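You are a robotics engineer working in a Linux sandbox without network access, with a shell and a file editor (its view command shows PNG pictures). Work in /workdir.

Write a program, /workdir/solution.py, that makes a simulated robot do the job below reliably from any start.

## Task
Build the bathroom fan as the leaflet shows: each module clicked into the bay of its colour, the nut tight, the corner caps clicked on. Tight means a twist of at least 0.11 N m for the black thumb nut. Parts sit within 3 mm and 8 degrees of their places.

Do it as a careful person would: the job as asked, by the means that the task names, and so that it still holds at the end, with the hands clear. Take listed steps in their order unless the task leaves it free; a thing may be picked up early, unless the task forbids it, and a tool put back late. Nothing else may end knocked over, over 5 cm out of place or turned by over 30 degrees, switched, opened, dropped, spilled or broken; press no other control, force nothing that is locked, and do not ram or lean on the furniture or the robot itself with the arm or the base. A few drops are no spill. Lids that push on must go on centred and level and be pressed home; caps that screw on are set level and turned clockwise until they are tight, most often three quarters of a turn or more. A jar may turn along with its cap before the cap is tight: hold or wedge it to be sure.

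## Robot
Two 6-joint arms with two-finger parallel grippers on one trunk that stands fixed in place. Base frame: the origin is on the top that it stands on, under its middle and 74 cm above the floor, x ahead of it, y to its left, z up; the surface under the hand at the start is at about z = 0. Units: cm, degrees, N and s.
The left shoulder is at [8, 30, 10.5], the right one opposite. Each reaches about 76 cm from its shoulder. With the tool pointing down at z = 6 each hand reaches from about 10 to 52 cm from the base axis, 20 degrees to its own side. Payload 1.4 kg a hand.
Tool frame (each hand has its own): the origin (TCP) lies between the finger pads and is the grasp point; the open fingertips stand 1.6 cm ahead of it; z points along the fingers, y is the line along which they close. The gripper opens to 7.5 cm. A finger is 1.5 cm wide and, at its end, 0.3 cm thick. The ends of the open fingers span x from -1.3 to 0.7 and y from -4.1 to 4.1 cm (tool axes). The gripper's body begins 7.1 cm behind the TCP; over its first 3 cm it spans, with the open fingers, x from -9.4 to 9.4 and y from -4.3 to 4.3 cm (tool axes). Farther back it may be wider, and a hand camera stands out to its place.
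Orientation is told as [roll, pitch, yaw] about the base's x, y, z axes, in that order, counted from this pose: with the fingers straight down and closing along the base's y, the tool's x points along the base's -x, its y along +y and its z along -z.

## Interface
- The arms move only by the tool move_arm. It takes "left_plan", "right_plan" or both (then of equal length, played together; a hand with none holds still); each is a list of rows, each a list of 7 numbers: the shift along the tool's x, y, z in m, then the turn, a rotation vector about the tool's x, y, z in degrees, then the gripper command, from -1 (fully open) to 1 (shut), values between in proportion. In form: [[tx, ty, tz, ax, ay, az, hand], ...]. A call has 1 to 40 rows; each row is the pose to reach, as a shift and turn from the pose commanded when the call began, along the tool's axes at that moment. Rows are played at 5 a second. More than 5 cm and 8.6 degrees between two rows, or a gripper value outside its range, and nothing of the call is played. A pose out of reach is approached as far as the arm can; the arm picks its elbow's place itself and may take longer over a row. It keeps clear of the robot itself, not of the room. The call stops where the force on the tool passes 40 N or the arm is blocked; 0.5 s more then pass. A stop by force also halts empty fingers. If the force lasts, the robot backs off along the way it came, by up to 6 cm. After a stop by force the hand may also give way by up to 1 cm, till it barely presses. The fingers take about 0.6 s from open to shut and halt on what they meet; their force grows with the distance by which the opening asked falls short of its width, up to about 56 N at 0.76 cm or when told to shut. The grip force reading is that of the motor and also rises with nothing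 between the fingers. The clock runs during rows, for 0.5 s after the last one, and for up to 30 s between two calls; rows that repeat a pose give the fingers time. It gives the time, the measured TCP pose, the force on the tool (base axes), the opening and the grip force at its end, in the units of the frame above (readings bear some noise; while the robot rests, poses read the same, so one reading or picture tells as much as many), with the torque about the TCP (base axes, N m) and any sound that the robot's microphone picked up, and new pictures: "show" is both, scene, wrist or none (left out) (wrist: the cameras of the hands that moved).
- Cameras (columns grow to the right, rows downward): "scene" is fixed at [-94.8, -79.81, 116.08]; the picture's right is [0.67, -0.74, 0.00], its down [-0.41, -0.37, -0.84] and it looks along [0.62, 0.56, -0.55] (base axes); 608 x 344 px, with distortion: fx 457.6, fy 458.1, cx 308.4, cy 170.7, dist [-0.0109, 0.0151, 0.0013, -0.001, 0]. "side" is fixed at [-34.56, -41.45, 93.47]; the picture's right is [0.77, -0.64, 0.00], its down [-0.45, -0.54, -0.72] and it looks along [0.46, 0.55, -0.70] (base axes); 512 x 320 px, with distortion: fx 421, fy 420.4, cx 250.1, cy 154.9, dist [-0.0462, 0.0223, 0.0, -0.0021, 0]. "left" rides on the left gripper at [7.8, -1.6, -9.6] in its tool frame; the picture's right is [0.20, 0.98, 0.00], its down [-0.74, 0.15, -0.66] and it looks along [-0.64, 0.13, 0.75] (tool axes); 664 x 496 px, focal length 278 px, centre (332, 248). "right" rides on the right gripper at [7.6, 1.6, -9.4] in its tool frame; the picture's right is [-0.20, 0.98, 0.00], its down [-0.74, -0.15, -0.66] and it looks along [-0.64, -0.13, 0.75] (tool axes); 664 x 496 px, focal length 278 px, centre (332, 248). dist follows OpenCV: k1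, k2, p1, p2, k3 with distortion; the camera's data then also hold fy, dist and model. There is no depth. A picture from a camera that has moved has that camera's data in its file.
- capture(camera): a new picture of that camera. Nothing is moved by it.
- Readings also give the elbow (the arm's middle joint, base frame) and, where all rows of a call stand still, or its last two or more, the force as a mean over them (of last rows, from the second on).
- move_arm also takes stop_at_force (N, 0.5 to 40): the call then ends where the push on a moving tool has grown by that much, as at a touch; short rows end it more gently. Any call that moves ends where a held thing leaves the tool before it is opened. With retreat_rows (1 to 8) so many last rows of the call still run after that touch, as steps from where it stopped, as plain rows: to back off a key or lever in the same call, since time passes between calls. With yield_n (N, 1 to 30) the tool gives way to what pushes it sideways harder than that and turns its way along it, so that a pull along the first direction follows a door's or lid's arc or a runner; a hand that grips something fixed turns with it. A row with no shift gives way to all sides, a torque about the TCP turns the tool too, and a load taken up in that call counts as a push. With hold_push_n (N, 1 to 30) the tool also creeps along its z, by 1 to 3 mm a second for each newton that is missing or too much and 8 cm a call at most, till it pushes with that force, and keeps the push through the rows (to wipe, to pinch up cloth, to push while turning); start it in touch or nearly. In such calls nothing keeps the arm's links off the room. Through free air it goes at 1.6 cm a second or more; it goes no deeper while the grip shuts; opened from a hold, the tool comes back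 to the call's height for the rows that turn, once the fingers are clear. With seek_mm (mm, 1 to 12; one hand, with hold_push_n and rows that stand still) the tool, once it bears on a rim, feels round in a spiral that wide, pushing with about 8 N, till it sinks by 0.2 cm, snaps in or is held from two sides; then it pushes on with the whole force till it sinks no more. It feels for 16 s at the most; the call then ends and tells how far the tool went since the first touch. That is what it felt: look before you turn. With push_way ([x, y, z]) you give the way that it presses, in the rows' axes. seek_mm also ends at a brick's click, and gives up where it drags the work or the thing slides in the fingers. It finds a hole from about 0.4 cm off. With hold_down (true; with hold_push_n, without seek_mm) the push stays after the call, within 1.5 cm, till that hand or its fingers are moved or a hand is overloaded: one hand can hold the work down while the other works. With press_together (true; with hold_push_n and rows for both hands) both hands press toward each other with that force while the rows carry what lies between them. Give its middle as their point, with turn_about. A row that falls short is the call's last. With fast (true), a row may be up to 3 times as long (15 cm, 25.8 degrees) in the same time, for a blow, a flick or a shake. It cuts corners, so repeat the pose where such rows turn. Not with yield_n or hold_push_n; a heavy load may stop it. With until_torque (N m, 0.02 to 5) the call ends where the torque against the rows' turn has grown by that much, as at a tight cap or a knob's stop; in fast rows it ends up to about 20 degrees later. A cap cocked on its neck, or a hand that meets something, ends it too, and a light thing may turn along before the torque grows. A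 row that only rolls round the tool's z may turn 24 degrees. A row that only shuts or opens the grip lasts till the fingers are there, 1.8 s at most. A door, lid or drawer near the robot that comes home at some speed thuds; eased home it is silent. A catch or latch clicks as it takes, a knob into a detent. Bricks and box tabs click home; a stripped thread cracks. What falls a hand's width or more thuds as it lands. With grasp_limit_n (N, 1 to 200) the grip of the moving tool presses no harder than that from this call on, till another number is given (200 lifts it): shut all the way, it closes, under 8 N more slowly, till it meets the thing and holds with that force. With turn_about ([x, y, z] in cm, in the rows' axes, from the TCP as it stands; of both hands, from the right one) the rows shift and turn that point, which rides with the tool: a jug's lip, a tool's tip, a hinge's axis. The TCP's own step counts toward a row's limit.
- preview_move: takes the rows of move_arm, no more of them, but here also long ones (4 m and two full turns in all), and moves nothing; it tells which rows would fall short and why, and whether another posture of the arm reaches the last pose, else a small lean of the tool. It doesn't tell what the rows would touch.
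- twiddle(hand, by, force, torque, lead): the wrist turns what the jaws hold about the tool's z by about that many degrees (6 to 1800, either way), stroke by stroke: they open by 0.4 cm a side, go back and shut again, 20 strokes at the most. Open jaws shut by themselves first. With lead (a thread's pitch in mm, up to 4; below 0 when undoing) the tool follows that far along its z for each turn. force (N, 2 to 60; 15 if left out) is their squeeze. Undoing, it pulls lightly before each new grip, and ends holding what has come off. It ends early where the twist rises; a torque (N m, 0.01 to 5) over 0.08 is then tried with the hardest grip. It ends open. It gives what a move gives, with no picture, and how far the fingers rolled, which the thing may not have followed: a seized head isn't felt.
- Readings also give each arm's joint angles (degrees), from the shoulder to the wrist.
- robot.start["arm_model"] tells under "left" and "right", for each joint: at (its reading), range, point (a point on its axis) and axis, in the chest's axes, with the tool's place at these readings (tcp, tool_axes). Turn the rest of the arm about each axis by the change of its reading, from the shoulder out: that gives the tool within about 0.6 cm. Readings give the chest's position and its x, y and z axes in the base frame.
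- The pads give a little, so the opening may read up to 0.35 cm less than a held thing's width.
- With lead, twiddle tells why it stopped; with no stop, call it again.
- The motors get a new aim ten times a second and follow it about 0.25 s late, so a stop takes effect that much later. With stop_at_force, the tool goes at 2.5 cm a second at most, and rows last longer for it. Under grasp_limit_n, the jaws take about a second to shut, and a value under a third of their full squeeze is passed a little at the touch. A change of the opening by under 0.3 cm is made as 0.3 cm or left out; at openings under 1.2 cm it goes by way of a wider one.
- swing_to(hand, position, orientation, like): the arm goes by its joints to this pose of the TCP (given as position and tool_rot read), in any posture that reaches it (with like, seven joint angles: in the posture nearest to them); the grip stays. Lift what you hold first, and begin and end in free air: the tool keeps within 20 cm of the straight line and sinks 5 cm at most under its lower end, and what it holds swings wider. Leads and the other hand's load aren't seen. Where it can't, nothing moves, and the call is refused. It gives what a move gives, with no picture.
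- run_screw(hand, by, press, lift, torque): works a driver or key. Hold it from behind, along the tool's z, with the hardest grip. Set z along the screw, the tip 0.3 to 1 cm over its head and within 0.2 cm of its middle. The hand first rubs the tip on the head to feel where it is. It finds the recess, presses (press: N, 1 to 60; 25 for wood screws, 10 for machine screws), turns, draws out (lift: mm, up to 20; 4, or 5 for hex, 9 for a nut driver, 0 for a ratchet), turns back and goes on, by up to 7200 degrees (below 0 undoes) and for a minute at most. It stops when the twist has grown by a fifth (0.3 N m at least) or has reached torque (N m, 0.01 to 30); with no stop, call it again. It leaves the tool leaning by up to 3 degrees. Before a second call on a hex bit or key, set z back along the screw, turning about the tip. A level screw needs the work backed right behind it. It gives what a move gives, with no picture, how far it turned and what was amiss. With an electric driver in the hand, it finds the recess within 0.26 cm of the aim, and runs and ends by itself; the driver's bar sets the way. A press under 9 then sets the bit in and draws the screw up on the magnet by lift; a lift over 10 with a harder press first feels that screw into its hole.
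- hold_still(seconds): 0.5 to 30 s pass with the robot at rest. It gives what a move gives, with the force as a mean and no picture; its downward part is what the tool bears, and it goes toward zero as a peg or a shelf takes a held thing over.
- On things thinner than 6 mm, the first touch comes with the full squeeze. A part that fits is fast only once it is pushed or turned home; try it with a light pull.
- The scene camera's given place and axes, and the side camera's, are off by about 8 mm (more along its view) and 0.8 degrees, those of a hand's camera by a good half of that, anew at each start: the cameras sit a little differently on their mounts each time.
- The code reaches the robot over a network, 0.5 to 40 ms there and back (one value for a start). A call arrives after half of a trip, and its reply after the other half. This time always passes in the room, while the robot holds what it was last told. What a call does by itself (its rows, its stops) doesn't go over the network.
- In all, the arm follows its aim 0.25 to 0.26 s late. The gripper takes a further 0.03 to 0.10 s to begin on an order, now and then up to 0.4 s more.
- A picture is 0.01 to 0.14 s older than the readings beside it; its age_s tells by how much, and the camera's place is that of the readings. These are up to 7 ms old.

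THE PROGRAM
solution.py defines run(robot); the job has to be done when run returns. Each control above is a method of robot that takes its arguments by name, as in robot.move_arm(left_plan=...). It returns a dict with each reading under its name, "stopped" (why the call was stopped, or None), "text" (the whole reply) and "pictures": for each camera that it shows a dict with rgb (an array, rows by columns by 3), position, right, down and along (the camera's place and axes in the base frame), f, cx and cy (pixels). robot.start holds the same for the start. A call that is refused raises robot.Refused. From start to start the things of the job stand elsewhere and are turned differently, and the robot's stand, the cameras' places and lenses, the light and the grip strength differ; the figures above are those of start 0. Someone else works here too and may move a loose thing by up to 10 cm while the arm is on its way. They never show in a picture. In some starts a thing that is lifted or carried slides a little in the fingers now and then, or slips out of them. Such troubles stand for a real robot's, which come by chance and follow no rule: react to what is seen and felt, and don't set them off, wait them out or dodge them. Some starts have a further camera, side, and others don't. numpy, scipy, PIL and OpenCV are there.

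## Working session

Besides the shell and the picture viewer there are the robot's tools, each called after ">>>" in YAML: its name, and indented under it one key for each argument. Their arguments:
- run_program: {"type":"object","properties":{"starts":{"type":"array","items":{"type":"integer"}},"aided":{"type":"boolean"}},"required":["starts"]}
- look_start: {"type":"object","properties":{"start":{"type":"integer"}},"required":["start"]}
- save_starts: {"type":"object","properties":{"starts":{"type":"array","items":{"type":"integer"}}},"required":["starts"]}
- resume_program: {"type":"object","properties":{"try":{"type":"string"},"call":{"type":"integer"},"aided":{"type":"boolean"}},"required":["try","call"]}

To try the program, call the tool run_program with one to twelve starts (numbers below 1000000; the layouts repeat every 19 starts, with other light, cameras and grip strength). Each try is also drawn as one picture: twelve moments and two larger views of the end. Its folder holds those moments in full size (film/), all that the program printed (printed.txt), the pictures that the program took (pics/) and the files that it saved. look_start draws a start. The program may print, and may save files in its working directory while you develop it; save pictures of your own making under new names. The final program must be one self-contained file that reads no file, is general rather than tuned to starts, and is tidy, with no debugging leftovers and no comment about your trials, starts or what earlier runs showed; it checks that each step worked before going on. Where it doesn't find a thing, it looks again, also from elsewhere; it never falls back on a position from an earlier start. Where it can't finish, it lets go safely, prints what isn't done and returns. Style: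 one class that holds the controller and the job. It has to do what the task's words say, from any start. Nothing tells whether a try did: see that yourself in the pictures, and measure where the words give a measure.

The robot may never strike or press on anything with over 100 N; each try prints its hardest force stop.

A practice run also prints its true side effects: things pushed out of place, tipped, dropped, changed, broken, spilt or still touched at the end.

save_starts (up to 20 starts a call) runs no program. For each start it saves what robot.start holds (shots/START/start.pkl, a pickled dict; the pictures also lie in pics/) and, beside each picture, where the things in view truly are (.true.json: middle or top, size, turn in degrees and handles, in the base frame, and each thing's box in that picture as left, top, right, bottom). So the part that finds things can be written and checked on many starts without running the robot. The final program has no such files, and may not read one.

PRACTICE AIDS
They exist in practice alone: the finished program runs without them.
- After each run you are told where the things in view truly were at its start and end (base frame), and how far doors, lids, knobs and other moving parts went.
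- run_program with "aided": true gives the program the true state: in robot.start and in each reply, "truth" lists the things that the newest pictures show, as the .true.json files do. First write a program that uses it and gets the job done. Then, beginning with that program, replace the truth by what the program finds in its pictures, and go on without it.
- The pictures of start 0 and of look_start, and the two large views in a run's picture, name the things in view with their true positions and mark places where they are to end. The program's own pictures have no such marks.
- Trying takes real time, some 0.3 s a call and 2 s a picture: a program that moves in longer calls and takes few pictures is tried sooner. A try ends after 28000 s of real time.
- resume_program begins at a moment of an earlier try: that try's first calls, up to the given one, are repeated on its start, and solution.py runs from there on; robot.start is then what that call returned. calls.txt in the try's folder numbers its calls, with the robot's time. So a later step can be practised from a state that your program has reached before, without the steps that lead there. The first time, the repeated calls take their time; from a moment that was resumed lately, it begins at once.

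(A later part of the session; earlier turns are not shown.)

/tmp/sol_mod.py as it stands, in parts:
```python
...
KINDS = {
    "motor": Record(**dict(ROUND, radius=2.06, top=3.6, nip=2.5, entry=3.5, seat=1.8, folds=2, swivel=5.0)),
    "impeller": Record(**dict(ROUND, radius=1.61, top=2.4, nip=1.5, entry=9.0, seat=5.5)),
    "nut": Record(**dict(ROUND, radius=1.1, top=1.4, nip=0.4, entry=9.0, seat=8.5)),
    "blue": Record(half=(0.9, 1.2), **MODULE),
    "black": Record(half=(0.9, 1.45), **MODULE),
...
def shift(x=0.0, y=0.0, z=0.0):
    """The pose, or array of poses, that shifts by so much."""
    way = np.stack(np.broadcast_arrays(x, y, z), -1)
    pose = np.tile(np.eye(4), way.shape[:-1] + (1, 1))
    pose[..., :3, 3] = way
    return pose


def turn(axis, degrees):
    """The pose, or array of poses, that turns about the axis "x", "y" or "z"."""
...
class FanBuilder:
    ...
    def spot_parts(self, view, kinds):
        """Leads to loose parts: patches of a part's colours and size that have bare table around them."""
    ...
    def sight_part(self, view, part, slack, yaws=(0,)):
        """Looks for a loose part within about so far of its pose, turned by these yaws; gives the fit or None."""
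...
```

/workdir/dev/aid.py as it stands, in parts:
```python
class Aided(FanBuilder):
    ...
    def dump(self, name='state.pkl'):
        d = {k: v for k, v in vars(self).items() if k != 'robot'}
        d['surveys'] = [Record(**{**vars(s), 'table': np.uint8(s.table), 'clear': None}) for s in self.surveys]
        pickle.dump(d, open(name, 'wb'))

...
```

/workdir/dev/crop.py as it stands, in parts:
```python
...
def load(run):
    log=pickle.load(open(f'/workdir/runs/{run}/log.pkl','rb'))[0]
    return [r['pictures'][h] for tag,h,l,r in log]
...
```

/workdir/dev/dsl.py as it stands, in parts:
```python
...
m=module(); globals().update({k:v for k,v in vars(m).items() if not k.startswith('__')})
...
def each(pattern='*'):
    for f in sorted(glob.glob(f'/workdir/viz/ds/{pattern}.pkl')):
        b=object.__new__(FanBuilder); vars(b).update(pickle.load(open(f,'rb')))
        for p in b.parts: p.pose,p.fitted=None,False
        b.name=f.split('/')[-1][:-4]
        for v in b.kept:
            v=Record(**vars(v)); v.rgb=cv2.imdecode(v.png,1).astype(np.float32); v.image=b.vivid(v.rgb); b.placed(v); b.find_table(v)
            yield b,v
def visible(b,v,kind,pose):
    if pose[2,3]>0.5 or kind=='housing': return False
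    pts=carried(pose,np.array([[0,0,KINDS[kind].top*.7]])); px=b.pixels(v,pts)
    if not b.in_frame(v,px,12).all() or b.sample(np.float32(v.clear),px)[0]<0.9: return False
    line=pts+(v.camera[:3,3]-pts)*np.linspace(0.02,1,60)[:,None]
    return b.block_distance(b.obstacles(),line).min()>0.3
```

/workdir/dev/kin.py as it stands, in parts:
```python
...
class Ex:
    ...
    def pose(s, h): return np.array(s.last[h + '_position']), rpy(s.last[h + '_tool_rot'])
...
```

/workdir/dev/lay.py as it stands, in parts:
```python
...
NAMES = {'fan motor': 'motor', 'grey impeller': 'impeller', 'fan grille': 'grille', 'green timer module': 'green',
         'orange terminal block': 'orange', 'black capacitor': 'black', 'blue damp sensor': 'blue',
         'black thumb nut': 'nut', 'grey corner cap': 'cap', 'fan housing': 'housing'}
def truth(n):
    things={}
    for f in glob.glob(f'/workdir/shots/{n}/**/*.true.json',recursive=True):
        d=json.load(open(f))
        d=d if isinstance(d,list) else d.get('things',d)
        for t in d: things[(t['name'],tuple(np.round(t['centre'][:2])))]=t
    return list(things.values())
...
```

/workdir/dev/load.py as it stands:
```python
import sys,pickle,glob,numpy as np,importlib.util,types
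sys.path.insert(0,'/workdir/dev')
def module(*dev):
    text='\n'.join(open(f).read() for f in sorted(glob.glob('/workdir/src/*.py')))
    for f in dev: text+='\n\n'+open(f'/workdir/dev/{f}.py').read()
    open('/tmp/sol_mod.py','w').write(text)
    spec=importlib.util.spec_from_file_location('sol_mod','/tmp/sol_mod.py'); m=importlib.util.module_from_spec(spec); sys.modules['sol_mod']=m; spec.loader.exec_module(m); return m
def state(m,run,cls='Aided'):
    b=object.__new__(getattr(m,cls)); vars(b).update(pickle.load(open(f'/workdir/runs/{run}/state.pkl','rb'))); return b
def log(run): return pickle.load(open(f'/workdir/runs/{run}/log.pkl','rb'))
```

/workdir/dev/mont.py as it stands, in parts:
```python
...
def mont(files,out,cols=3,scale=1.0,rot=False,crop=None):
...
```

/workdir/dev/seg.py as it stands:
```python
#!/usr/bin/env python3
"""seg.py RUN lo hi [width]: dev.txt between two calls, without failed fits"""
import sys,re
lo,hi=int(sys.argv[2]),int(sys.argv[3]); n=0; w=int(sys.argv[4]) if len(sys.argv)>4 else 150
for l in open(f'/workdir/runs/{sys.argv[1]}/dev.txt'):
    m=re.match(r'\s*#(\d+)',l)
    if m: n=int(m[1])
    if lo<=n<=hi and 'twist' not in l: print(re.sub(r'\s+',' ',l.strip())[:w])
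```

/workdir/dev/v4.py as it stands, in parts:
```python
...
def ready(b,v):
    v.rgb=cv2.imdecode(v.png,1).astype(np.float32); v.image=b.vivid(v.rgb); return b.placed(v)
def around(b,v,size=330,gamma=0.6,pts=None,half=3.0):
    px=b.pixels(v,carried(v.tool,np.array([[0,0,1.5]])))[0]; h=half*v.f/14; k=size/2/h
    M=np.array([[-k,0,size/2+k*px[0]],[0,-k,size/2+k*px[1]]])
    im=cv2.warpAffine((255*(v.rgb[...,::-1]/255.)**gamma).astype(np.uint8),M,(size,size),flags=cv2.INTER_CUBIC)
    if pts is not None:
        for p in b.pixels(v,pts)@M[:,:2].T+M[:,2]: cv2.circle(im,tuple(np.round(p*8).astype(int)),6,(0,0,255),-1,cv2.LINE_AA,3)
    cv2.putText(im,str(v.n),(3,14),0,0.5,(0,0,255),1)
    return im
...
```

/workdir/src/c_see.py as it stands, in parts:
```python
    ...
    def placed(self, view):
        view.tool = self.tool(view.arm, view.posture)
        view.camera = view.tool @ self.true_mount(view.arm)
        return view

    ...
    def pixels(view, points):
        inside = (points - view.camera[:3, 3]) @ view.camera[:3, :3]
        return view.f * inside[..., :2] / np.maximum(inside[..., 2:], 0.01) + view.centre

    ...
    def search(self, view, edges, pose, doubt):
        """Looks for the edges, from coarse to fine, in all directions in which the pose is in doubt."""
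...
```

```bash
cd /workdir/dev && cat v4.py | head -60; echo ----; cat ds.py dsl.py; echo ----; cat st3.py; echo ----; cat st4.py; ls ../viz/ds | head -50; grep ' motor q' ../runs/035_start108/dev.txt | head -40 | cut -c1-70 | paste - -
```

```text
from v1 import *
def ready(b,v):
    v.rgb=cv2.imdecode(v.png,1).astype(np.float32); v.image=b.vivid(v.rgb); return b.placed(v)
def around(b,v,size=330,gamma=0.6,pts=None,half=3.0):
    px=b.pixels(v,carried(v.tool,np.array([[0,0,1.5]])))[0]; h=half*v.f/14; k=size/2/h
    M=np.array([[-k,0,size/2+k*px[0]],[0,-k,size/2+k*px[1]]])
    im=cv2.warpAffine((255*(v.rgb[...,::-1]/255.)**gamma).astype(np.uint8),M,(size,size),flags=cv2.INTER_CUBIC)
    if pts is not None:
        for p in b.pixels(v,pts)@M[:,:2].T+M[:,2]: cv2.circle(im,tuple(np.round(p*8).astype(int)),6,(0,0,255),-1,cv2.LINE_AA,3)
    cv2.putText(im,str(v.n),(3,14),0,0.5,(0,0,255),1)
    return im
if __name__=='__main__':
    b=state(m,sys.argv[1]); lo,hi=map(int,sys.argv[2:4]); ims=[]
    for v in b.kept:
        if lo<=v.n<=hi:
            ready(b,v); pts=None
            if v.load:
                pose=v.tool@v.load.pose
                e,_=b.visible_edges(v,v.load.part,pose,b.screens(v,v.load.part)); pts=carried(pose,e[:,:3])
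            ims.append(around(b,v,pts=pts,half=float(sys.argv[4]) if len(sys.argv)>4 else 3.0))
    mont(ims[:12],'/workdir/viz/m.png',4)
----
"""ds.py RUNDIR...: survey views with truth -> /workdir/viz/ds/*.pkl"""
from v4 import *
import os,glob
from lay import NAMES
os.makedirs('/workdir/viz/ds',exist_ok=True)
for run in sys.argv[1:]:
    b=state(m,run); log=pickle.load(open(f'/workdir/runs/{run}/log.pkl','rb'))
    h=next(t for e in log if isinstance(e[2],dict) for t in e[2].get('truth') or [] if t['name']=='fan housing')
    to=b.housing.pose@np.linalg.inv(shift(*h['centre'][:2])@turn('z',h['yaw']))
    keep=[]
    for v in b.kept:
        if v.survey:
            b.placed(v)
            v.things=[(NAMES[t['name']],to@shift(*t['centre'][:2],t['foot_top_z'][0])@turn('z',t['yaw'])) for t in v.truth or [] if t['name'] in NAMES]
            keep.append(v)
    b.kept=keep; b.surveys=[]
    pickle.dump(vars(b),open(f'/workdir/viz/ds/{run}.pkl','wb')); print(run,len(keep))
from load import *
m=module(); globals().update({k:v for k,v in vars(m).items() if not k.startswith('__')})
from mont import mont
np.set_printoptions(precision=2,suppress=True,linewidth=200)
def each(pattern='*'):
    for f in sorted(glob.glob(f'/workdir/viz/ds/{pattern}.pkl')):
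        b=object.__new__(FanBuilder); vars(b).update(pickle.load(open(f,'rb')))
        for p in b.parts: p.pose,p.fitted=None,False
        b.name=f.split('/')[-1][:-4]
        for v in b.kept:
            v=Record(**vars(v)); v.rgb=cv2.imdecode(v.png,1).astype(np.float32); v.image=b.vivid(v.rgb); b.placed(v); b.find_table(v)
            yield b,v
def visible(b,v,kind,pose):
    if pose[2,3]>0.5 or kind=='housing': return False
    pts=carried(pose,np.array([[0,0,KINDS[kind].top*.7]])); px=b.pixels(v,pts)
    if not b.in_frame(v,px,12).all() or b.sample(np.float32(v.clear),px)[0]<0.9: return False
    line=pts+(v.camera[:3,3]-pts)*np.linspace(0.02,1,60)[:,None]
    return b.block_distance(b.obstacles(),line).min()>0.3
----
from dsl import *
import time
rows=[]; t0=time.time()
for b,v in each(*sys.argv[1:2]):
    def cr(pose,kind):
        c=b.pixels(v,pose[None,:3,3]+[0,0,1])[0]; h=(KINDS[kind].radius+max(KINDS[kind].half)+3+6*(kind=='grille')+2*(kind=='impeller'))*v.f/np.linalg.norm(pose[:3,3]-v.camera[:3,3]); k=50/h
        return cv2.warpAffine(v.rgb[...,::-1].astype(np.uint8),np.array([[-k,0,50+k*c[0]],[0,-k,50+k*c[1]]]),(100,100))
    hit=set()
    for l in b.spot_parts(v,KINDS):
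        if b.block_distance(b.obstacles(),l.pose[None,:3,3])[0]<0.3: continue
        shape=KINDS[l.kind]
        fit=b.sight_part(v,l,0.9,np.arange(0,360/shape.folds,90 if l.kind=='motor' else 30))
        pose=fit.pose if fit else l.pose
        d,k,i=min([(np.linalg.norm(pose[:2,3]-p[:2,3])-(7 if k=='grille' and l.kind!=k else 3 if k=='impeller' and l.kind!=k else 0)-(k==l.kind),k,i) for i,(k,p) in enumerate(v.things) if k!='housing' and p[2,3]<.5],default=(9,'',0))
        k=k if d<2 else '-'
        if k==l.kind: hit.add(i)
        rows.append(Record(run=b.name,n=v.n,kind=l.kind,true=k,score=l.score,dist=np.linalg.norm(l.pose[:3,3]-v.camera[:3,3]),q=fit.quality if fit else 0,share=fit.share if fit else 0,count=fit.count if fit else 0,im=cr(pose,l.kind)))
    for i,(k,p) in enumerate(v.things):
        if i not in hit and visible(b,v,k,p) and np.linalg.norm(p[:3,3]-v.camera[:3,3])<min(44,2.4*v.camera[2,3]):
            rows.append(Record(run=b.name,n=v.n,kind=k,true=k,score=0,dist=np.linalg.norm(p[:3,3]-v.camera[:3,3]),q=0,share=0,count=0,im=cr(p,k)))
pickle.dump(rows,open('/tmp/rows_%s.pkl'%sys.argv[2],'wb')); print(time.time()-t0)
----
from dsl import *
import collections
rows=[r for f in glob.glob('/tmp/rows_*.pkl') for r in pickle.load(open(f,'rb'))]
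bad=[]
for k in KINDS:
    T=[r for r in rows if r.kind==k==r.true]; F=[r for r in rows if r.kind==k!=r.true]
    near=[r for r in T if r.dist<27+12*(k=='grille')]
    ok=lambda r:r.q>0.7 and r.share>0.7
    print('%8s true %d lead %.2f fit %.2f nearok %d/%d score'%(k,len(T),np.mean([r.score>0 for r in T]),np.mean([r.q>0 for r in T]),sum(map(ok,near)),len(near)),np.percentile([r.score for r in T if r.score],[10,50]),'| false',len(F),'>0.6:',sum(r.score>.6 for r in F),'fit',dict(collections.Counter(r.true for r in F if r.q>0)),'ok',dict(collections.Counter(r.true for r in F if ok(r) and r.dist<27+12*(k=='grille'))))
    bad+=[r for r in F if ok(r)]
for r in bad: cv2.putText(r.im,'%s %.2f %d'%(r.kind[:3],r.q,r.dist),(1,10),0,0.38,(0,0,255),1)
if bad: mont([r.im for r in bad[:52]],'/workdir/viz/m.png',13)
032_start1.pkl
032_start2.pkl
032_start3.pkl
032_start4.pkl
032_start5.pkl
032_start9.pkl
#12 motor q0.21 n24 off 1.27 -2.40 0.10 0.0 -0.0 -1.4	#12 motor q0.24 n26 off 1.30 -2.39 0.10 0.0 0.0 -3.2
#12 motor q0.25 n27 off 0.00 -0.01 0.01 -0.0 -0.0 -0.3	#12 motor q0.40 n32 off 1.23 -0.67 0.20 -0.0 -0.0 -4.0
#12 motor q0.47 n34 off 1.24 -0.68 0.20 -0.0 0.0 8.9	#12 motor q0.44 n32 off -0.01 0.02 0.04 0.0 0.0 -1.4
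#12 motor q0.05 n5 off 1.60 -1.65 -0.08 0.0 0.0 1.9	#12 motor q0.06 n5 off 2.01 -1.80 -0.12 0.0 0.0 -1.0
#12 motor q0.03 n2 off -0.67 0.02 0.36 -0.0 -0.1 -0.0	#12 motor q0.36 n38 off -0.04 -0.88 -0.01 -0.0 0.0 15.3
#12 motor q0.35 n39 off 1.09 -0.93 0.01 -0.2 -0.0 21.8	#12 motor q0.27 n29 off 0.15 -0.03 0.00 -0.0 -0.0 -2.9
#12 motor q0.26 n16 off -1.60 -0.64 0.03 0.0 -0.0 31.9	#12 motor q0.33 n19 off -0.12 -1.08 0.00 0.0 0.0 0.5
#12 motor q0.41 n21 off -0.00 0.00 0.01 0.0 0.0 3.1	#15 motor q0.23 n18 off 0.39 0.52 -0.05 0.0 0.0 11.4
#15 motor q0.38 n25 off 1.36 -0.72 0.13 -0.0 0.0 -26.9	#15 motor q0.35 n23 off 0.02 -0.01 -0.01 -0.0 0.0 -1.6
#15 motor q0.29 n28 off 2.09 0.91 0.17 0.0 0.0 -26.4	#15 motor q0.30 n29 off 2.13 0.80 0.14 -0.0 0.0 1.2
#15 motor q0.36 n40 off -0.33 -0.75 0.27 0.1 0.0 -2.3	#17 motor q0.36 n40 off 1.08 1.02 0.00 -0.1 0.0 30.3
#17 motor q0.23 n27 off 0.89 3.01 -0.00 -0.0 0.0 -25.6	#17 motor q0.32 n35 off 0.47 0.00 0.12 -0.0 0.0 0.3
#17 motor q0.72 n33 off -1.23 -0.15 -0.07 -0.0 0.0 -13.9	#17 motor q0.65 n34 off -1.22 -0.14 -0.06 0.0 0.0 10.8
#17 motor q0.88 n28 off 0.01 0.03 -0.03 0.0 0.0 0.0	#17 motor q0.62 n20 off -0.02 -1.05 0.08 -0.0 0.0 -0.0
#17 motor q0.34 n21 off 1.23 -1.57 0.46 -0.0 0.0 17.1	#17 motor q0.62 n20 off 0.01 -0.02 -0.01 -0.0 0.0 -0.0
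#19 motor q0.35 n35 off 0.14 0.11 -0.03 0.0 -0.0 -19.2	#19 motor q0.31 n36 off -0.56 0.04 -0.06 0.1 0.0 -19.6
#19 motor q0.26 n29 off -0.56 -0.06 -0.23 0.0 -0.1 -0.4	#19 motor q0.38 n46 off -1.43 -0.74 -0.14 0.0 0.0 7.7
#19 motor q0.55 n60 off -1.49 -1.53 -0.02 -0.0 -0.0 12.8	#19 motor q0.45 n54 off -0.01 -0.02 0.02 -0.0 -0.0 2.9
#21 motor q0.15 n15 off -0.99 2.37 0.04 -0.0 -0.0 28.9	#21 motor q0.11 n10 off 0.43 -0.51 0.00 0.0 0.0 -0.7
#21 motor q0.15 n14 off 0.21 0.06 0.15 -0.0 0.0 4.3	#21 motor q0.09 n8 off -0.14 -0.80 -0.04 0.0 -0.0 0.7
```

```bash
cd /workdir/dev && cat lay.py | head -40; cat v1.py load.py mont.py; head -c 600 ../layouts.txt
```

```text
import json,glob,pickle,numpy as np
NAMES = {'fan motor': 'motor', 'grey impeller': 'impeller', 'fan grille': 'grille', 'green timer module': 'green',
         'orange terminal block': 'orange', 'black capacitor': 'black', 'blue damp sensor': 'blue',
         'black thumb nut': 'nut', 'grey corner cap': 'cap', 'fan housing': 'housing'}
def truth(n):
    things={}
    for f in glob.glob(f'/workdir/shots/{n}/**/*.true.json',recursive=True):
        d=json.load(open(f))
        d=d if isinstance(d,list) else d.get('things',d)
        for t in d: things[(t['name'],tuple(np.round(t['centre'][:2])))]=t
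    return list(things.values())
if __name__=='__main__':
    for n in range(19):
        print(n,' '.join('%s(%.0f,%.0f)'%(NAMES.get(t['name'],t['name'][-7:]),*t['centre'][:2]) for t in sorted(truth(n),key=lambda t:t['name'])))
from load import *
m=module('spy','aid'); globals().update({k:v for k,v in vars(m).items() if not k.startswith('__')})
from mont import mont
def crop(b,v,pose,kind,size=300,gamma=0.7,pts=None,pad=6):
    c=np.vstack([block_corners(k) for k in BLOCKS[kind]])
    px=b.pixels(v,carried(pose,c)); mid=(px.min(0)+px.max(0))/2; h=(px.max(0)-px.min(0)).max()/2+pad; k=size/2/h
    M=np.array([[-k,0,size/2+k*mid[0]],[0,-k,size/2+k*mid[1]]])
    im=cv2.warpAffine((255*(v.rgb[...,::-1]/255.)**gamma).astype(np.uint8),M,(size,size),flags=cv2.INTER_CUBIC)
    if pts is not None:
        for p in b.pixels(v,carried(pose,pts))@M[:,:2].T+M[:,2]: cv2.circle(im,tuple(np.round(p*8).astype(int)),6,(0,0,255),-1,cv2.LINE_AA,3)
    return im
def ready(b,v):
    v.rgb=(v.rgb if hasattr(v,'rgb') else v.image).astype(np.float32); v.image=b.vivid(v.rgb); return b.placed(v)
def views(run,kinds):
    b=state(m,run)
    for v in b.kept:
        if v.tag is not None and v.tag.kind in kinds:
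            yield b,ready(b,v)
if __name__=='__main__':
    ims=[]
    for run in ('013_start0','013_start2'):
        ims+=[crop(b,v,v.tag.pose,v.tag.kind) for b,v in views(run,sys.argv[2:])][::int(sys.argv[1])]
    mont(ims,'/workdir/viz/m.png',4)
import sys,pickle,glob,numpy as np,importlib.util,types
sys.path.insert(0,'/workdir/dev')
def module(*dev):
    text='\n'.join(open(f).read() for f in sorted(glob.glob('/workdir/src/*.py')))
    for f in dev: text+='\n\n'+open(f'/workdir/dev/{f}.py').read()
    open('/tmp/sol_mod.py','w').write(text)
    spec=importlib.util.spec_from_file_location('sol_mod','/tmp/sol_mod.py'); m=importlib.util.module_from_spec(spec); sys.modules['sol_mod']=m; spec.loader.exec_module(m); return m
def state(m,run,cls='Aided'):
    b=object.__new__(getattr(m,cls)); vars(b).update(pickle.load(open(f'/workdir/runs/{run}/state.pkl','rb'))); return b
def log(run): return pickle.load(open(f'/workdir/runs/{run}/log.pkl','rb'))
import sys,cv2,numpy as np
def mont(files,out,cols=3,scale=1.0,rot=False,crop=None):
    ims=[]
    for f in files:
        im=cv2.imread(f) if isinstance(f,str) else f
        if crop: im=im[crop[1]:crop[3],crop[0]:crop[2]]
        if rot: im=im[::-1,::-1]
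        im=cv2.resize(im,None,fx=scale,fy=scale,interpolation=cv2.INTER_CUBIC if scale>1 else cv2.INTER_AREA).copy()
        if isinstance(f,str): cv2.putText(im,f.split('/')[-1][:-4],(3,14),0,0.5,(0,0,255),1)
        ims.append(im)
    H=max(i.shape[0] for i in ims);W=max(i.shape[1] for i in ims)
    ims=[cv2.copyMakeBorder(i,0,H-i.shape[0],0,W-i.shape[1],0) for i in ims]
    while len(ims)%cols: ims.append(ims[0]*0)
    cv2.imwrite(out,np.vstack([np.hstack(ims[i:i+cols]) for i in range(0,len(ims),cols)]))
if __name__=='__main__':
    import argparse
    a=argparse.ArgumentParser(); a.add_argument('f',nargs='+'); a.add_argument('-o',default='/workdir/viz/m.png'); a.add_argument('-c',type=int,default=3); a.add_argument('-s',type=float,default=1); a.add_argument('-r',action='store_true'); a.add_argument('--crop',type=int,nargs=4)
    a=a.parse_args(); mont(a.f,a.o,a.c,a.s,a.r,a.crop)
== start 0 L [39.82, 29.51, 10.92] [-0.6, 0.7, 0.1] R [38.9, -22.14, 12.74] [-0.3, 0.1, 0.1] chest [-0.0, -0.01, 10.52] sh [6.0, 30.0, -4.09] [6.0, -30.0, -4.09]
   scene [-94.8  -79.81 116.08] (344, 608, 3) L 278.4 (496, 664, 3) R 278.4 [-34.56 -41.45  93.47]
     fan motor [15.5, 42.9, 3.6] [4.9, 4.2, 7.2] 175.0 0 
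     grey impeller [20.5, 63.3, 1.2] [8.3, 8.6, 2.4] 104.0 0 
     fan grille [32.7, 47.2, 1.9] [16.0, 16.0, 3.8] -83.0 0 
     green timer module [18.1, -9.2, 0.9] [4.2, 1.8, 1.7] -92.0 0 
     orange terminal block [30.6, 6.7, 0.9] [3.2, 1.8, 1.7] 16.0 0 
     black capacitor [1
```

```bash
cd /workdir/dev && cat > ds.py <<'E'
"""ds.py RUNDIR...: survey views with truth -> /workdir/viz/ds/*.pkl"""
from v4 import *
import os,glob,re
from lay import NAMES,truth
os.makedirs('/workdir/viz/ds',exist_ok=True)
for run in sys.argv[1:]:
    b=state(m,run); n=int(run.split('start')[1])%19
    lay=truth(n)
    h=next(t for t in lay if t['name']=='fan housing')
    to=b.housing.pose@np.linalg.inv(shift(*h['centre'][:2])@turn('z',h['yaw']))
    first=int(re.search(r'#(\d+) ===== pick',open(f'/workdir/runs/{run}/dev.txt').read())[1])
    keep=[]
    for v in b.kept:
        if v.survey and (v.truth or v.n<=first):
            b.placed(v)
            v.things=[(NAMES[t['name']],to@shift(*t['centre'][:2],t['foot_top_z'][0])@turn('z',t['yaw'])) for t in v.truth or lay if t['name'] in NAMES]
            keep.append(v)
    b.kept=keep; b.surveys=[]
    pickle.dump(vars(b),open(f'/workdir/viz/ds/{run}.pkl','wb')); print(run,len(keep),end='; ')
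E
python3 ds.py $(cd ../runs; ls -d 033* 034* 035*)
cat > st5.py <<'E'
"""st5.py PATTERN KIND: crops at the true place, with lead score and fit"""
from dsl import *
ims=[]; kind=sys.argv[2]
for b,v in each(sys.argv[1]):
    for k,p in v.things:
        d=np.linalg.norm(p[:3,3]-v.camera[:3,3])
        if k==kind and visible(b,v,k,p) and d<44:
            L=[l for l in b.spot_parts(v,[kind]) if np.linalg.norm(l.pose[:2,3]-p[:2,3])<4]
            fit=L and b.sight_part(v,L[0],0.9,np.arange(0,360/KINDS[kind].folds,90 if kind=='motor' else 30))
            true=b.sight_part(v,Record(kind=kind,pose=p,fitted=False),0.3)
            c=b.pixels(v,p[None,:3,3]+[0,0,1])[0]; h=(KINDS[kind].radius+max(KINDS[kind].half)+3)*v.f/d; s=90/h
            im=cv2.warpAffine(v.rgb[...,::-1].astype(np.uint8),np.array([[-s,0,90+s*c[0]],[0,-s,90+s*c[1]]]),(180,180))
            cv2.putText(im,'%s#%d d%d'%(b.name[-3:],v.n,d),(1,12),0,0.45,(0,0,255),1)
            cv2.putText(im,'s%.2f q%.2f t%.2f'%(L[0].score if L else 0,fit.quality if fit else 0,true.quality if true else 0),(1,175),0,0.5,(0,255,255),1)
            ims.append(im)
mont(ims[:32],'/workdir/viz/m.png',8); print(len(ims))
E
python3 st5.py '035_start1[01][83]' motor
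```

```text
033_start10 23; 033_start11 26; 033_start15 18; 033_start17 43; 033_start6 14; 033_start7 15; 033_start8 17; 034_start12 16; 034_start13 45; 034_start14 13; 034_start16 17; 034_start18 18; 034_start21 25; 034_start34 22; 034_start36 26; 035_start101 16; 035_start102 13; 035_start103 19; 035_start104 49; 035_start105 19; 035_start106 16; 035_start107 13; 035_start108 60; 035_start109 18; 035_start110 17; 035_start111 17; 035_start113 74; 17
```

View /workdir/viz/m.png

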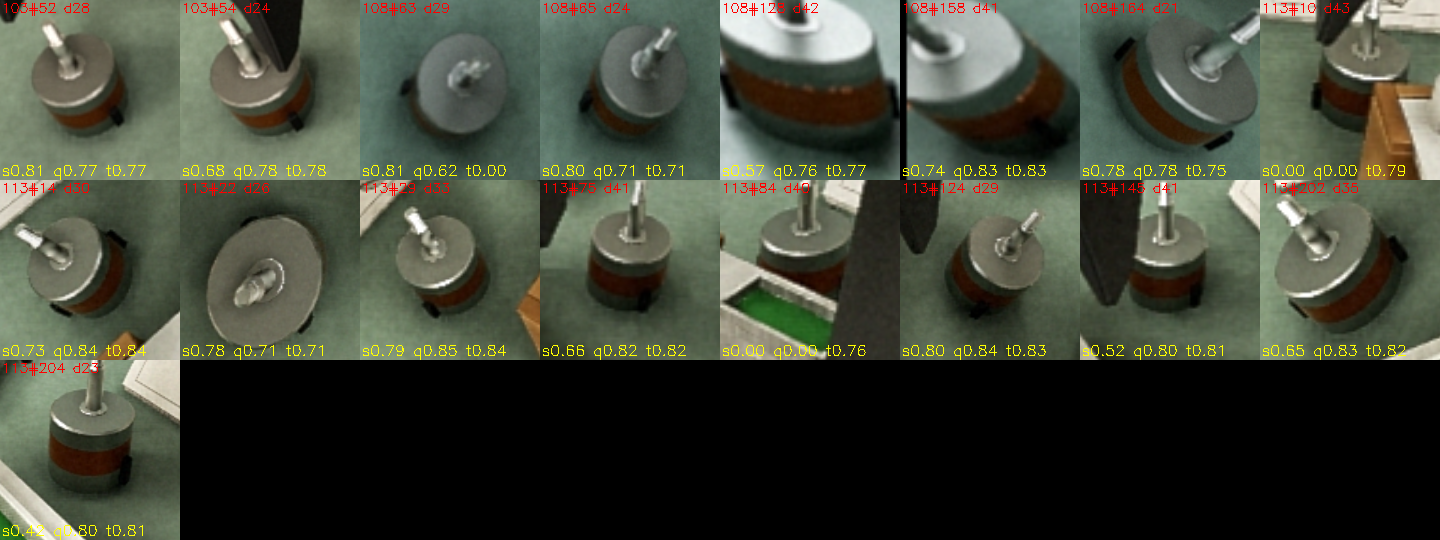

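```bash
cd /workdir/dev && rm -f /tmp/rows_*; (OMP_NUM_THREADS=1 python3 st3.py '03[234]*' a & OMP_NUM_THREADS=1 python3 st3.py '035*' b; wait) && python3 st4.py && python3 - <<'E'
import sys; sys.path.insert(0,'.')
from dsl import *
import collections
rows=[r for f in glob.glob('/tmp/rows_*.pkl') for r in pickle.load(open(f,'rb'))]
for k in KINDS:
    print(k)
    for lo,hi in ((0,27),(27,36),(36,55)):
        T=[r for r in rows if r.kind==k==r.true and lo<=r.dist<hi and (r.share>.7 or r.count>100)]; F=[r for r in rows if r.kind==k!=r.true and lo<=r.dist<hi and (r.share>.7 or r.count>100)]
        print('   %d-%d T%d q'%(lo,hi,len(T)),np.percentile([r.q for r in T] or [0],[5,25,50]),'F%d'%len(F),['%s %.2f/%.2f'%(r.true[:3],r.q,r.score) for r in sorted(F,key=lambda r:-r.q)[:6]])
E
```

```text
Still running in the background as job /tmp/bash_jobs.1000/b1057fd31514 (pid 7414).
```

```bash
cd /workdir && python3 dev/seg.py 035_start101 118 150 150 | cut -c1-110; echo; python3 dev/seg.py 035_start101 249 268 150 | cut -c1-110
```

```text
#120 nut q0.97 n56 off -0.12 0.16 -0.03 -0.1 -0.1 -0.1
#118 ===== pick nut left cost 0.1 tilt 0 w 3.8 t=291 [23.04 8.51] -> [26.64 24.81 8.5 ]
#123 nut q0.79 n46 off 0.04 0.06 -0.04 0.0 0.0 -0.0
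#125 nut q0.89 n33 off 0.02 -0.04 -0.00 -0.1 -0.3 -0.0
#125 nut q0.78 n28 off 0.14 -0.12 -0.21 0.1 0.3 0.0
#127 nut q0.76 n29 off -0.01 0.00 -0.01 -0.0 -0.1 -0.0
#127 nut q0.73 n27 off 0.12 -0.01 -0.18 0.0 -0.2 -0.1
#129 bear nut h0.15 F2 c0.0 -> Fz 5 at [ 0.05 -0.02 0.43] None
#130 rim correction [ 0.01 -0. -0.02]
#131 nut q0.84 n32 off 0.00 -0.00 -0.01 -0.0 -0.0 0.0
#131 nut q0.86 n32 off 0.16 -0.01 -0.22 -0.1 -0.3 -0.1
#131 housing q0.89 n189 off -0.27 0.14 -0.10 -0.0 0.2 -0.1
#132 nut q0.78 n29 off 0.00 -0.00 -0.01 -0.0 -0.0 0.0
#132 nut q0.79 n30 off 0.13 -0.02 -0.19 0.0 -0.2 -0.2
#132 housing q0.86 n195 off -0.22 0.15 -0.10 0.0 0.1 0.0
#133 nut q0.68 n25 off 0.00 -0.00 -0.01 0.0 -0.0 0.0
#133 nut q0.65 n24 off 0.15 -0.02 -0.21 0.1 0.1 -0.0
#133 housing q0.86 n190 off -0.23 0.12 -0.11 0.1 0.1 -0.1
#134 bear nut h0.15 F2 c0.0 -> Fz 7 at [ 0.07 -0.07 0.52] None
#135 bear nut h0.30 F3 c0.2 -> Fz 6 at [0.11 0.01 0.52] None
#136 bear nut h0.30 F3 c0.5 -> Fz 5 at [0.08 0.03 0.53] None
#137 nut q0.81 n30 off 0.01 -0.00 -0.00 -0.0 -0.0 -0.0
#137 nut q0.81 n30 off 0.14 -0.00 -0.19 -0.1 -0.2 -0.1
#137 housing q0.87 n186 off -0.21 0.15 -0.09 0.0 0.0 0.0
#138 nut q0.70 n26 off -0.00 0.00 -0.01 0.0 -0.0 0.0
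#138 nut q0.70 n26 off 0.12 -0.00 -0.18 0.2 -0.1 -0.0
#138 housing q0.89 n194 off -0.23 0.13 -0.12 -0.1 0.1 -0.0
#139 bear nut h0.15 F2 c0.0 -> Fz 8 at [ 0.1 -0.09 0.53] None
#140 bear nut h0.30 F3 c0.2 -> Fz 6 at [ 0.13 -0.03 0.53] None
#141 bear nut h0.30 F3 c0.5 -> Fz 6 at [ 0.1 -0.02 0.53] None
#142 nut q0.78 n29 off 0.01 0.00 -0.00 -0.0 -0.0 -0.0
#142 nut q0.78 n29 off 0.15 -0.00 -0.20 -0.0 -0.1 -0.0
#142 housing q0.87 n185 off -0.27 0.12 -0.10 -0.0 0.2 -0.1
#143 nut q0.73 n27 off -0.00 0.00 -0.01 0.0 0.0 0.0
#143 nut q0.68 n25 off 0.12 -0.01 -0.18 0.1 -0.0 -0.0
#143 housing q0.86 n192 off -0.21 0.13 -0.12 0.0 0.1 0.0
#144 bear nut h0.15 F2 c0.0 -> Fz 6 at [ 0.07 -0.1 0.5 ] None
#145 bear nut h0.30 F3 c0.2 -> Fz 6 at [ 0.07 -0.07 0.49] None
#146 bear nut h0.30 F3 c0.5 -> Fz 5 at [ 0.12 -0.03 0.5 ] None
Setback: the nut part doesn't go in
#150 nut q0.81 n30 off -0.00 0.01 -0.00 -0.1 -0.0 -0.0
#150 nut q0.95 n35 off -0.05 0.18 -0.24 -0.4 -0.4 -0.0

#249 survey left [ 88. 5. 107. 73. 8. 18.] cam [13. 46. 20.] miss ['nut']
#249 nut q0.95 n55 off -0.00 -0.26 -0.02 0.1 0.0 0.0
#252 nut q0.95 n55 off 0.09 0.29 -0.01 -0.0 -0.1 0.0
#249 ===== pick nut left cost 0.4 tilt 0 w 3.8 t=655 [ 6. 56.75] -> [26.64 24.81 8.5 ]
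#255 nut q0.72 n42 off 0.12 0.04 -0.04 -0.0 -0.0 0.0
#257 nut q0.81 n29 off -0.02 0.00 -0.01 -0.1 0.0 -0.0
#257 nut q0.83 n30 off -0.12 0.07 -0.17 -0.1 -0.0 -0.0
#260 nut q0.69 n25 off 0.00 0.00 0.00 -0.0 -0.0 0.0
#260 nut q0.69 n25 off 0.07 0.01 -0.09 -0.0 0.6 -0.1
#262 bear nut h0.15 F2 c0.0 -> Fz 4 at [-0.13 0.05 0.28] None
#263 rim correction [ 0.12 -0.02 -0.17]
#264 nut q0.81 n30 off -0.00 0.00 -0.01 -0.0 -0.0 0.0
#264 nut q0.80 n28 off 0.15 -0.00 -0.22 0.0 0.9 -0.1
#264 housing q0.86 n182 off -0.24 0.14 -0.11 -0.0 0.1 0.1
#265 nut q0.62 n23 off 0.00 -0.00 -0.01 -0.0 -0.0 0.0
#265 nut q0.83 n30 off 0.14 -0.00 -0.19 -0.2 1.3 -0.0
#265 housing q0.86 n187 off -0.20 0.15 -0.11 -0.0 0.1 0.1
#266 bear nut h0.15 F2 c0.0 -> Fz 6 at [-0.06 0.01 0.53] None
#267 bear nut h0.30 F3 c0.2 -> Fz 6 at [0.03 0.05 0.51] None
#268 bear nut h0.30 F3 c0.5 -> Fz 1 at [ 0.13 -0.1 0.05] None
```

```bash
cd /workdir && python3 dev/seg.py 035_start107 39 121 150 | cut -c1-110 | grep -v 'survey' | awk '/ q[01]\.[0-9][0-9] n/{ if ($1==last && $2==lk) next; last=$1; lk=$2 } {print}' | head -90; cat /tmp/bash_jobs.1000/b1057fd31514/stdout
```

```text
#39 orange q0.60 n32 off -0.12 -0.26 -0.03 -0.0 0.0 48.6
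#43 motor q0.73 n80 off 0.12 -0.08 0.01 -0.0 -0.2 18.5
#39 ===== pick motor left cost 4.3 tilt 10 w 5.7 t=106 [ 2.48 43.3 ] -> [26.62 24.92 1.8 ]
#46 motor q0.71 n78 off -0.01 0.00 0.02 -0.0 -0.4 -6.1
#48 motor q0.71 n73 off -0.01 -0.00 0.01 0.3 -0.1 3.3
#50 motor q0.74 n76 off -0.01 -0.01 0.00 -0.1 0.0 0.0
#51 motor q0.77 n79 off 0.00 -0.00 0.00 -0.0 0.0 -0.0
#51 housing q0.82 n204 off -0.03 -0.09 -0.07 0.0 -0.0 -0.1
#52 motor q0.75 n77 off -0.00 -0.00 0.00 -0.0 0.0 -0.1
#52 housing q0.76 n181 off -0.04 -0.06 -0.08 0.1 -0.0 -0.1
#53 bear motor h1.35 F2 c0.0 -> Fz 3 at [-0. 0.06 1.61] None
#54 bear motor h1.50 F3 c0.2 -> Fz 6 at [ 0.08 -0.01 1.6 ] None
#55 bear motor h1.50 F3 c0.5 -> Fz 2 at [ 0.04 -0.01 1.6 ] None
#56 motor q0.68 n70 off -0.00 -0.00 0.00 -0.0 0.0 -0.0
#56 housing q0.83 n207 off -0.06 -0.11 -0.08 0.1 -0.0 -0.2
#57 motor q0.71 n73 off -0.00 -0.00 0.00 -0.0 0.0 -0.0
#57 housing q0.71 n168 off -0.05 -0.08 -0.08 0.2 0.0 -0.1
#58 motor q0.74 n76 off -0.00 -0.00 0.00 0.0 0.0 -0.1
#58 housing q0.72 n172 off -0.06 -0.11 -0.08 0.1 0.1 -0.1
#59 bear motor h1.35 F2 c0.0 -> Fz 2 at [0.07 0.08 1.63] None
#60 bear motor h1.50 F3 c0.2 -> Fz 4 at [0.05 0.02 1.6 ] None
#62 bear motor h1.50 F3 c0.5 -> Fz 3 at [ 0.05 -0.01 1.61] None
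#63 motor q0.70 n72 off -0.00 -0.00 0.00 -0.0 0.0 -0.0
#63 housing q0.83 n210 off -0.07 -0.04 -0.07 0.1 0.1 -0.0
#64 motor q0.74 n76 off -0.00 0.00 0.00 0.0 0.0 -0.0
#64 housing q0.77 n186 off -0.12 -0.17 -0.09 -0.0 0.1 -0.3
#65 motor q0.74 n76 off -0.00 -0.00 0.00 0.0 0.0 -0.1
#65 housing q0.69 n164 off -0.09 -0.06 -0.07 0.1 0.0 -0.1
#66 motor q0.70 n73 off 0.00 -0.00 0.00 0.0 0.0 -0.0
#66 housing q0.71 n166 off -0.06 -0.05 -0.06 0.1 0.0 0.0
#67 motor q0.75 n78 off -0.00 -0.00 0.00 -0.0 0.0 -0.1
#67 housing q0.75 n179 off -0.10 -0.10 -0.07 0.1 0.1 -0.1
#68 bear motor h1.35 F2 c0.0 -> Fz 2 at [0.03 0.01 1.58] None
#70 bear motor h1.50 F3 c0.2 -> Fz 3 at [0.04 0.01 1.57] None
#72 bear motor h1.50 F3 c0.5 -> Fz 3 at [ 0.05 -0.02 1.59] None
Setback: the motor part doesn't go in
#75 motor q0.70 n73 off 0.00 0.00 -0.00 0.0 0.0 -0.0
#77 bear motor h-0.10 F4 c0.0 -> Fz 4 at [-0.32 0.23 0.08] None
#83 motor q0.82 n95 off 0.44 -0.80 0.00 0.2 0.2 -0.2
#85 motor q0.83 n91 off 0.76 -0.88 0.02 0.2 0.3 -0.6
#88 motor q0.80 n96 off 0.18 0.07 0.03 0.1 -0.1 -0.2
#85 ===== pick motor left cost 1.8 tilt 10 w 5.7 t=257 [ 5.77 56.61] -> [26.62 24.92 1.8 ]
#91 motor q0.88 n103 off 0.11 -0.00 0.04 -0.0 -0.1 0.7
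#92 motor q0.81 n97 off -0.07 0.01 0.04 -0.1 -0.2 -0.1
#94 move_arm: stopped in row 4 (left hand): the held thing left the tool; the commanded pose is now the measur
Setback: the motor part isn't held as it should be
#97 motor q0.79 n98 off 0.33 -0.93 -0.02 0.1 0.0 6.2
#99 motor q0.86 n103 off 0.61 -1.83 0.01 0.3 0.2 7.1
#102 motor q0.84 n100 off 0.18 -0.11 0.02 0.1 0.1 -4.8
#99 ===== pick motor left cost 2.1 tilt 10 w 5.7 t=280 [ 6.12 55.65] -> [26.62 24.93 1.8 ]
#105 motor q0.85 n100 off 0.11 0.01 0.02 -0.1 0.2 -0.9
#107 motor q0.87 n92 off -0.06 0.01 -0.00 -0.2 0.3 -0.5
#109 motor q0.84 n90 off 0.00 -0.00 -0.00 0.0 0.1 0.1
#110 motor q0.83 n88 off -0.00 0.00 0.00 0.0 0.1 -0.1
#110 housing q0.86 n213 off -0.11 -0.10 -0.06 -0.2 -0.0 -0.1
#111 motor q0.80 n86 off -0.00 -0.00 -0.00 0.0 0.1 0.1
#111 housing q0.79 n181 off -0.13 -0.15 -0.06 -0.3 0.0 -0.3
#112 motor q0.78 n83 off -0.00 -0.00 -0.00 -0.0 0.0 0.0
#112 housing q0.79 n178 off -0.14 -0.12 -0.07 -0.3 -0.0 -0.3
#113 motor q0.75 n80 off 0.00 -0.00 0.00 -0.0 -0.0 0.0
#113 housing q0.80 n181 off -0.11 -0.08 -0.06 -0.3 -0.1 -0.2
#114 motor q0.83 n89 off -0.00 0.00 0.00 -0.0 -0.0 0.0
#114 housing q0.79 n186 off -0.12 -0.09 -0.06 -0.3 0.0 -0.1
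#115 bear motor h1.35 F2 c0.0 -> Fz 4 at [-0.08 0.01 1.55] None
#116 bear motor h1.50 F3 c0.2 -> Fz -3 at [ 0.05 -0.09 0.88] None
#117 bear motor h0.18 F3 c0.0 -> Fz 2 at [ 0.04 -0.12 -0.03] None
#118 bear motor h0.00 F8 c0.0 -> Fz 7 at [-0.02 -0.09 -0.07] None
#121 ===== pick impeller left cost 0.1 tilt 0 w 4.8 t=336 [21.08 65.69] -> [26.62 24.93 5.5 ]
```

```bash
cd /workdir/dev; ps aux | grep st3 | head -4; cat /tmp/bash_jobs.1000/b1057fd31514/stdout; python3 - <<'E'
from v4 import *
b=state(m,'035_start107'); ims=[]
for v in b.kept:
    if v.n in (39,43,46,48,50,52,88,107,109,114):
        ready(b,v); ims.append(around(b,v,size=280,half=5.0) if v.n!=39 else cv2.resize(v.rgb[::-1,::-1,::-1].astype(np.uint8),(280,210)))
mont(ims,'/workdir/viz/m.png',5)
E
```

```text
agent     7614  0.0  0.0   4320  2672 ?        S    09:51   0:00 grep st3
```

View /workdir/viz/m.png

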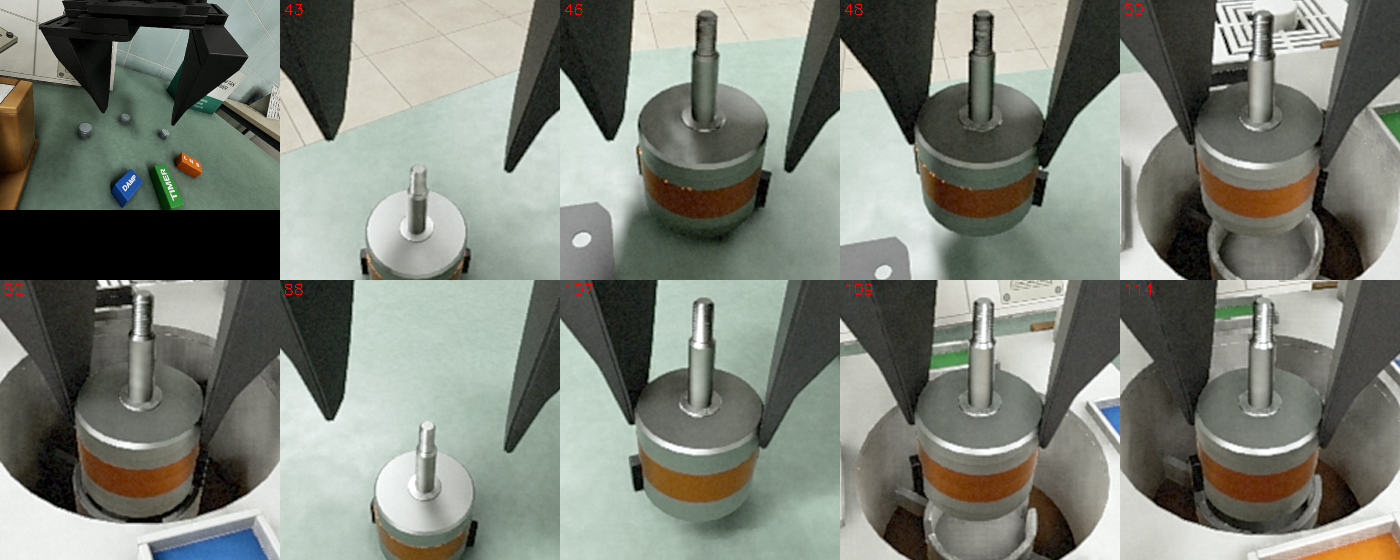

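```bash
cd /workdir/dev; ls ../runs/035_start101/film ../runs/035_start101/pics | head -32 | tr '\n' ' '; head -12 ../runs/035_start101/calls.txt; python3 mont.py ../runs/035_start101/pics/000_scene.png ../runs/035_start101/pics/00[5-9]_scene.png ../runs/035_start108/pics/000_scene.png ../runs/035_start108/pics/00[5-9]_scene.png -c 2 -s 2.5 --crop 250 60 520 260
```

```text
../runs/035_start101/film: 00_0s.png 01_51s.png 02_100s.png 03_148s.png 04_238s.png 05_387s.png 06_601s.png 07_781s.png 08_963s.png 09_1126s.png 10_1387s.png 11_1663s.png  ../runs/035_start101/pics: 000_left.json 000_left.png 000_right.json 000_right.png 000_scene.json 000_scene.png 008_scene.json 008_scene.png 010_left.json 010_left.png 014_left.json 014_left.png 018_left.json 018_left.png 024_left.json 024_left.png 027_left.json 1 1.3 s swing_to
2 2.0 s swing_to
3 2.1 s preview_move
4 5.8 s move_arm
5 5.9 s preview_move
6 8.0 s move_arm
7 8.0 s capture
8 8.5 s preview_move
9 11.8 s move_arm
10 16.8 s preview_move
11 20.2 s move_arm
12 23.5 s move_arm
```

View /workdir/viz/m.png

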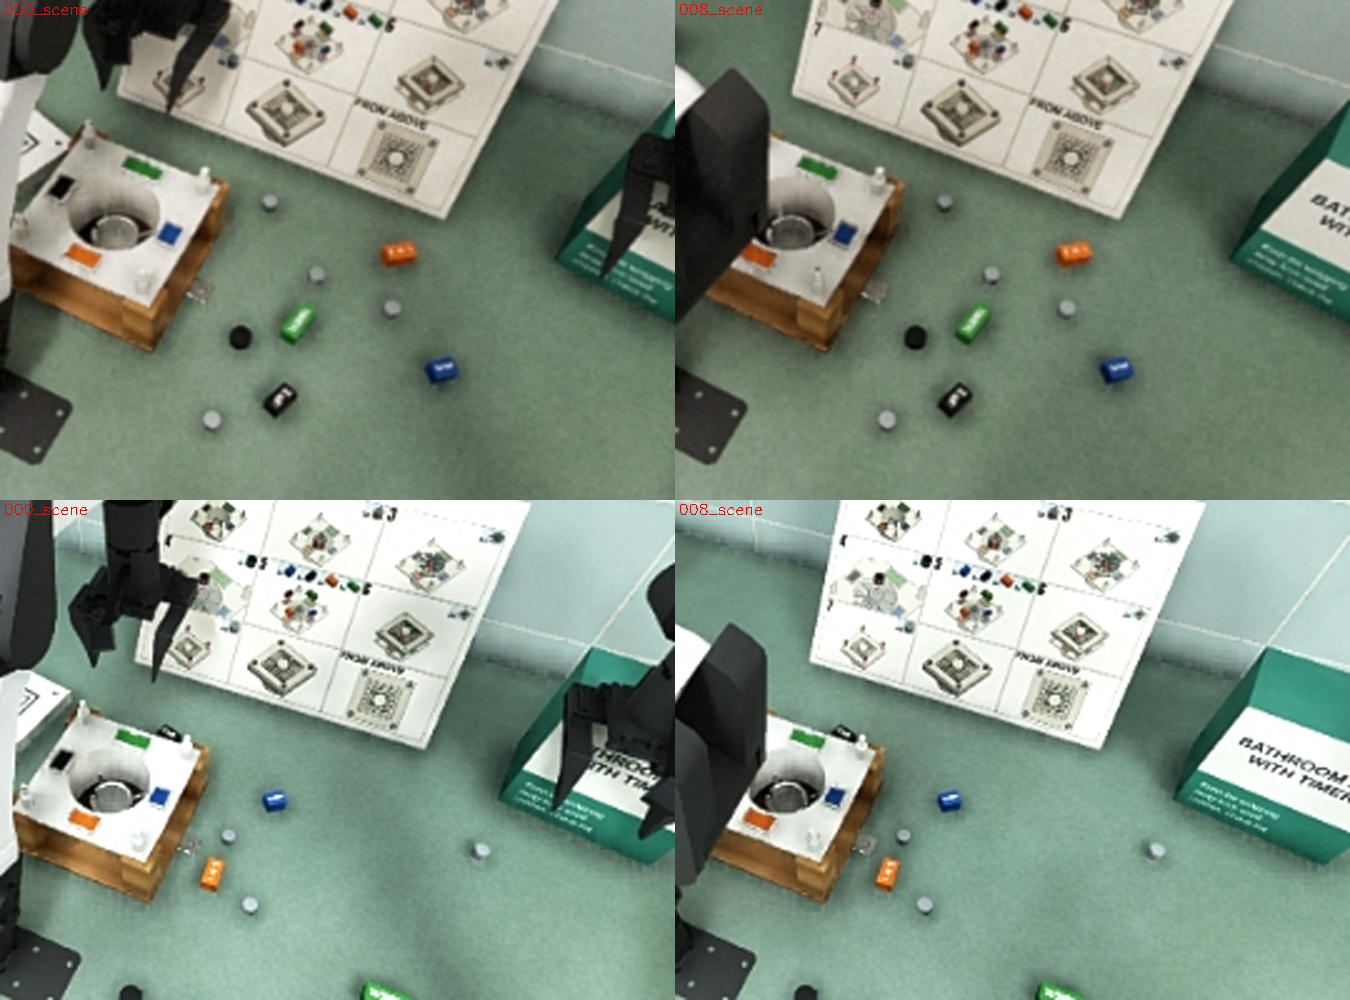

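```bash
cd /workdir/dev; python3 -c "
import cv2; print(cv2.imread('../runs/035_start101/film/00_0s.png').shape)"; python3 mont.py ../runs/035_start101/film/{00,01,02,03,04,05,06,11}*.png -c 4 -s 0.55; cat /tmp/bash_jobs.1000/b1057fd31514/stdout
```

```text
(400, 640, 3)
```

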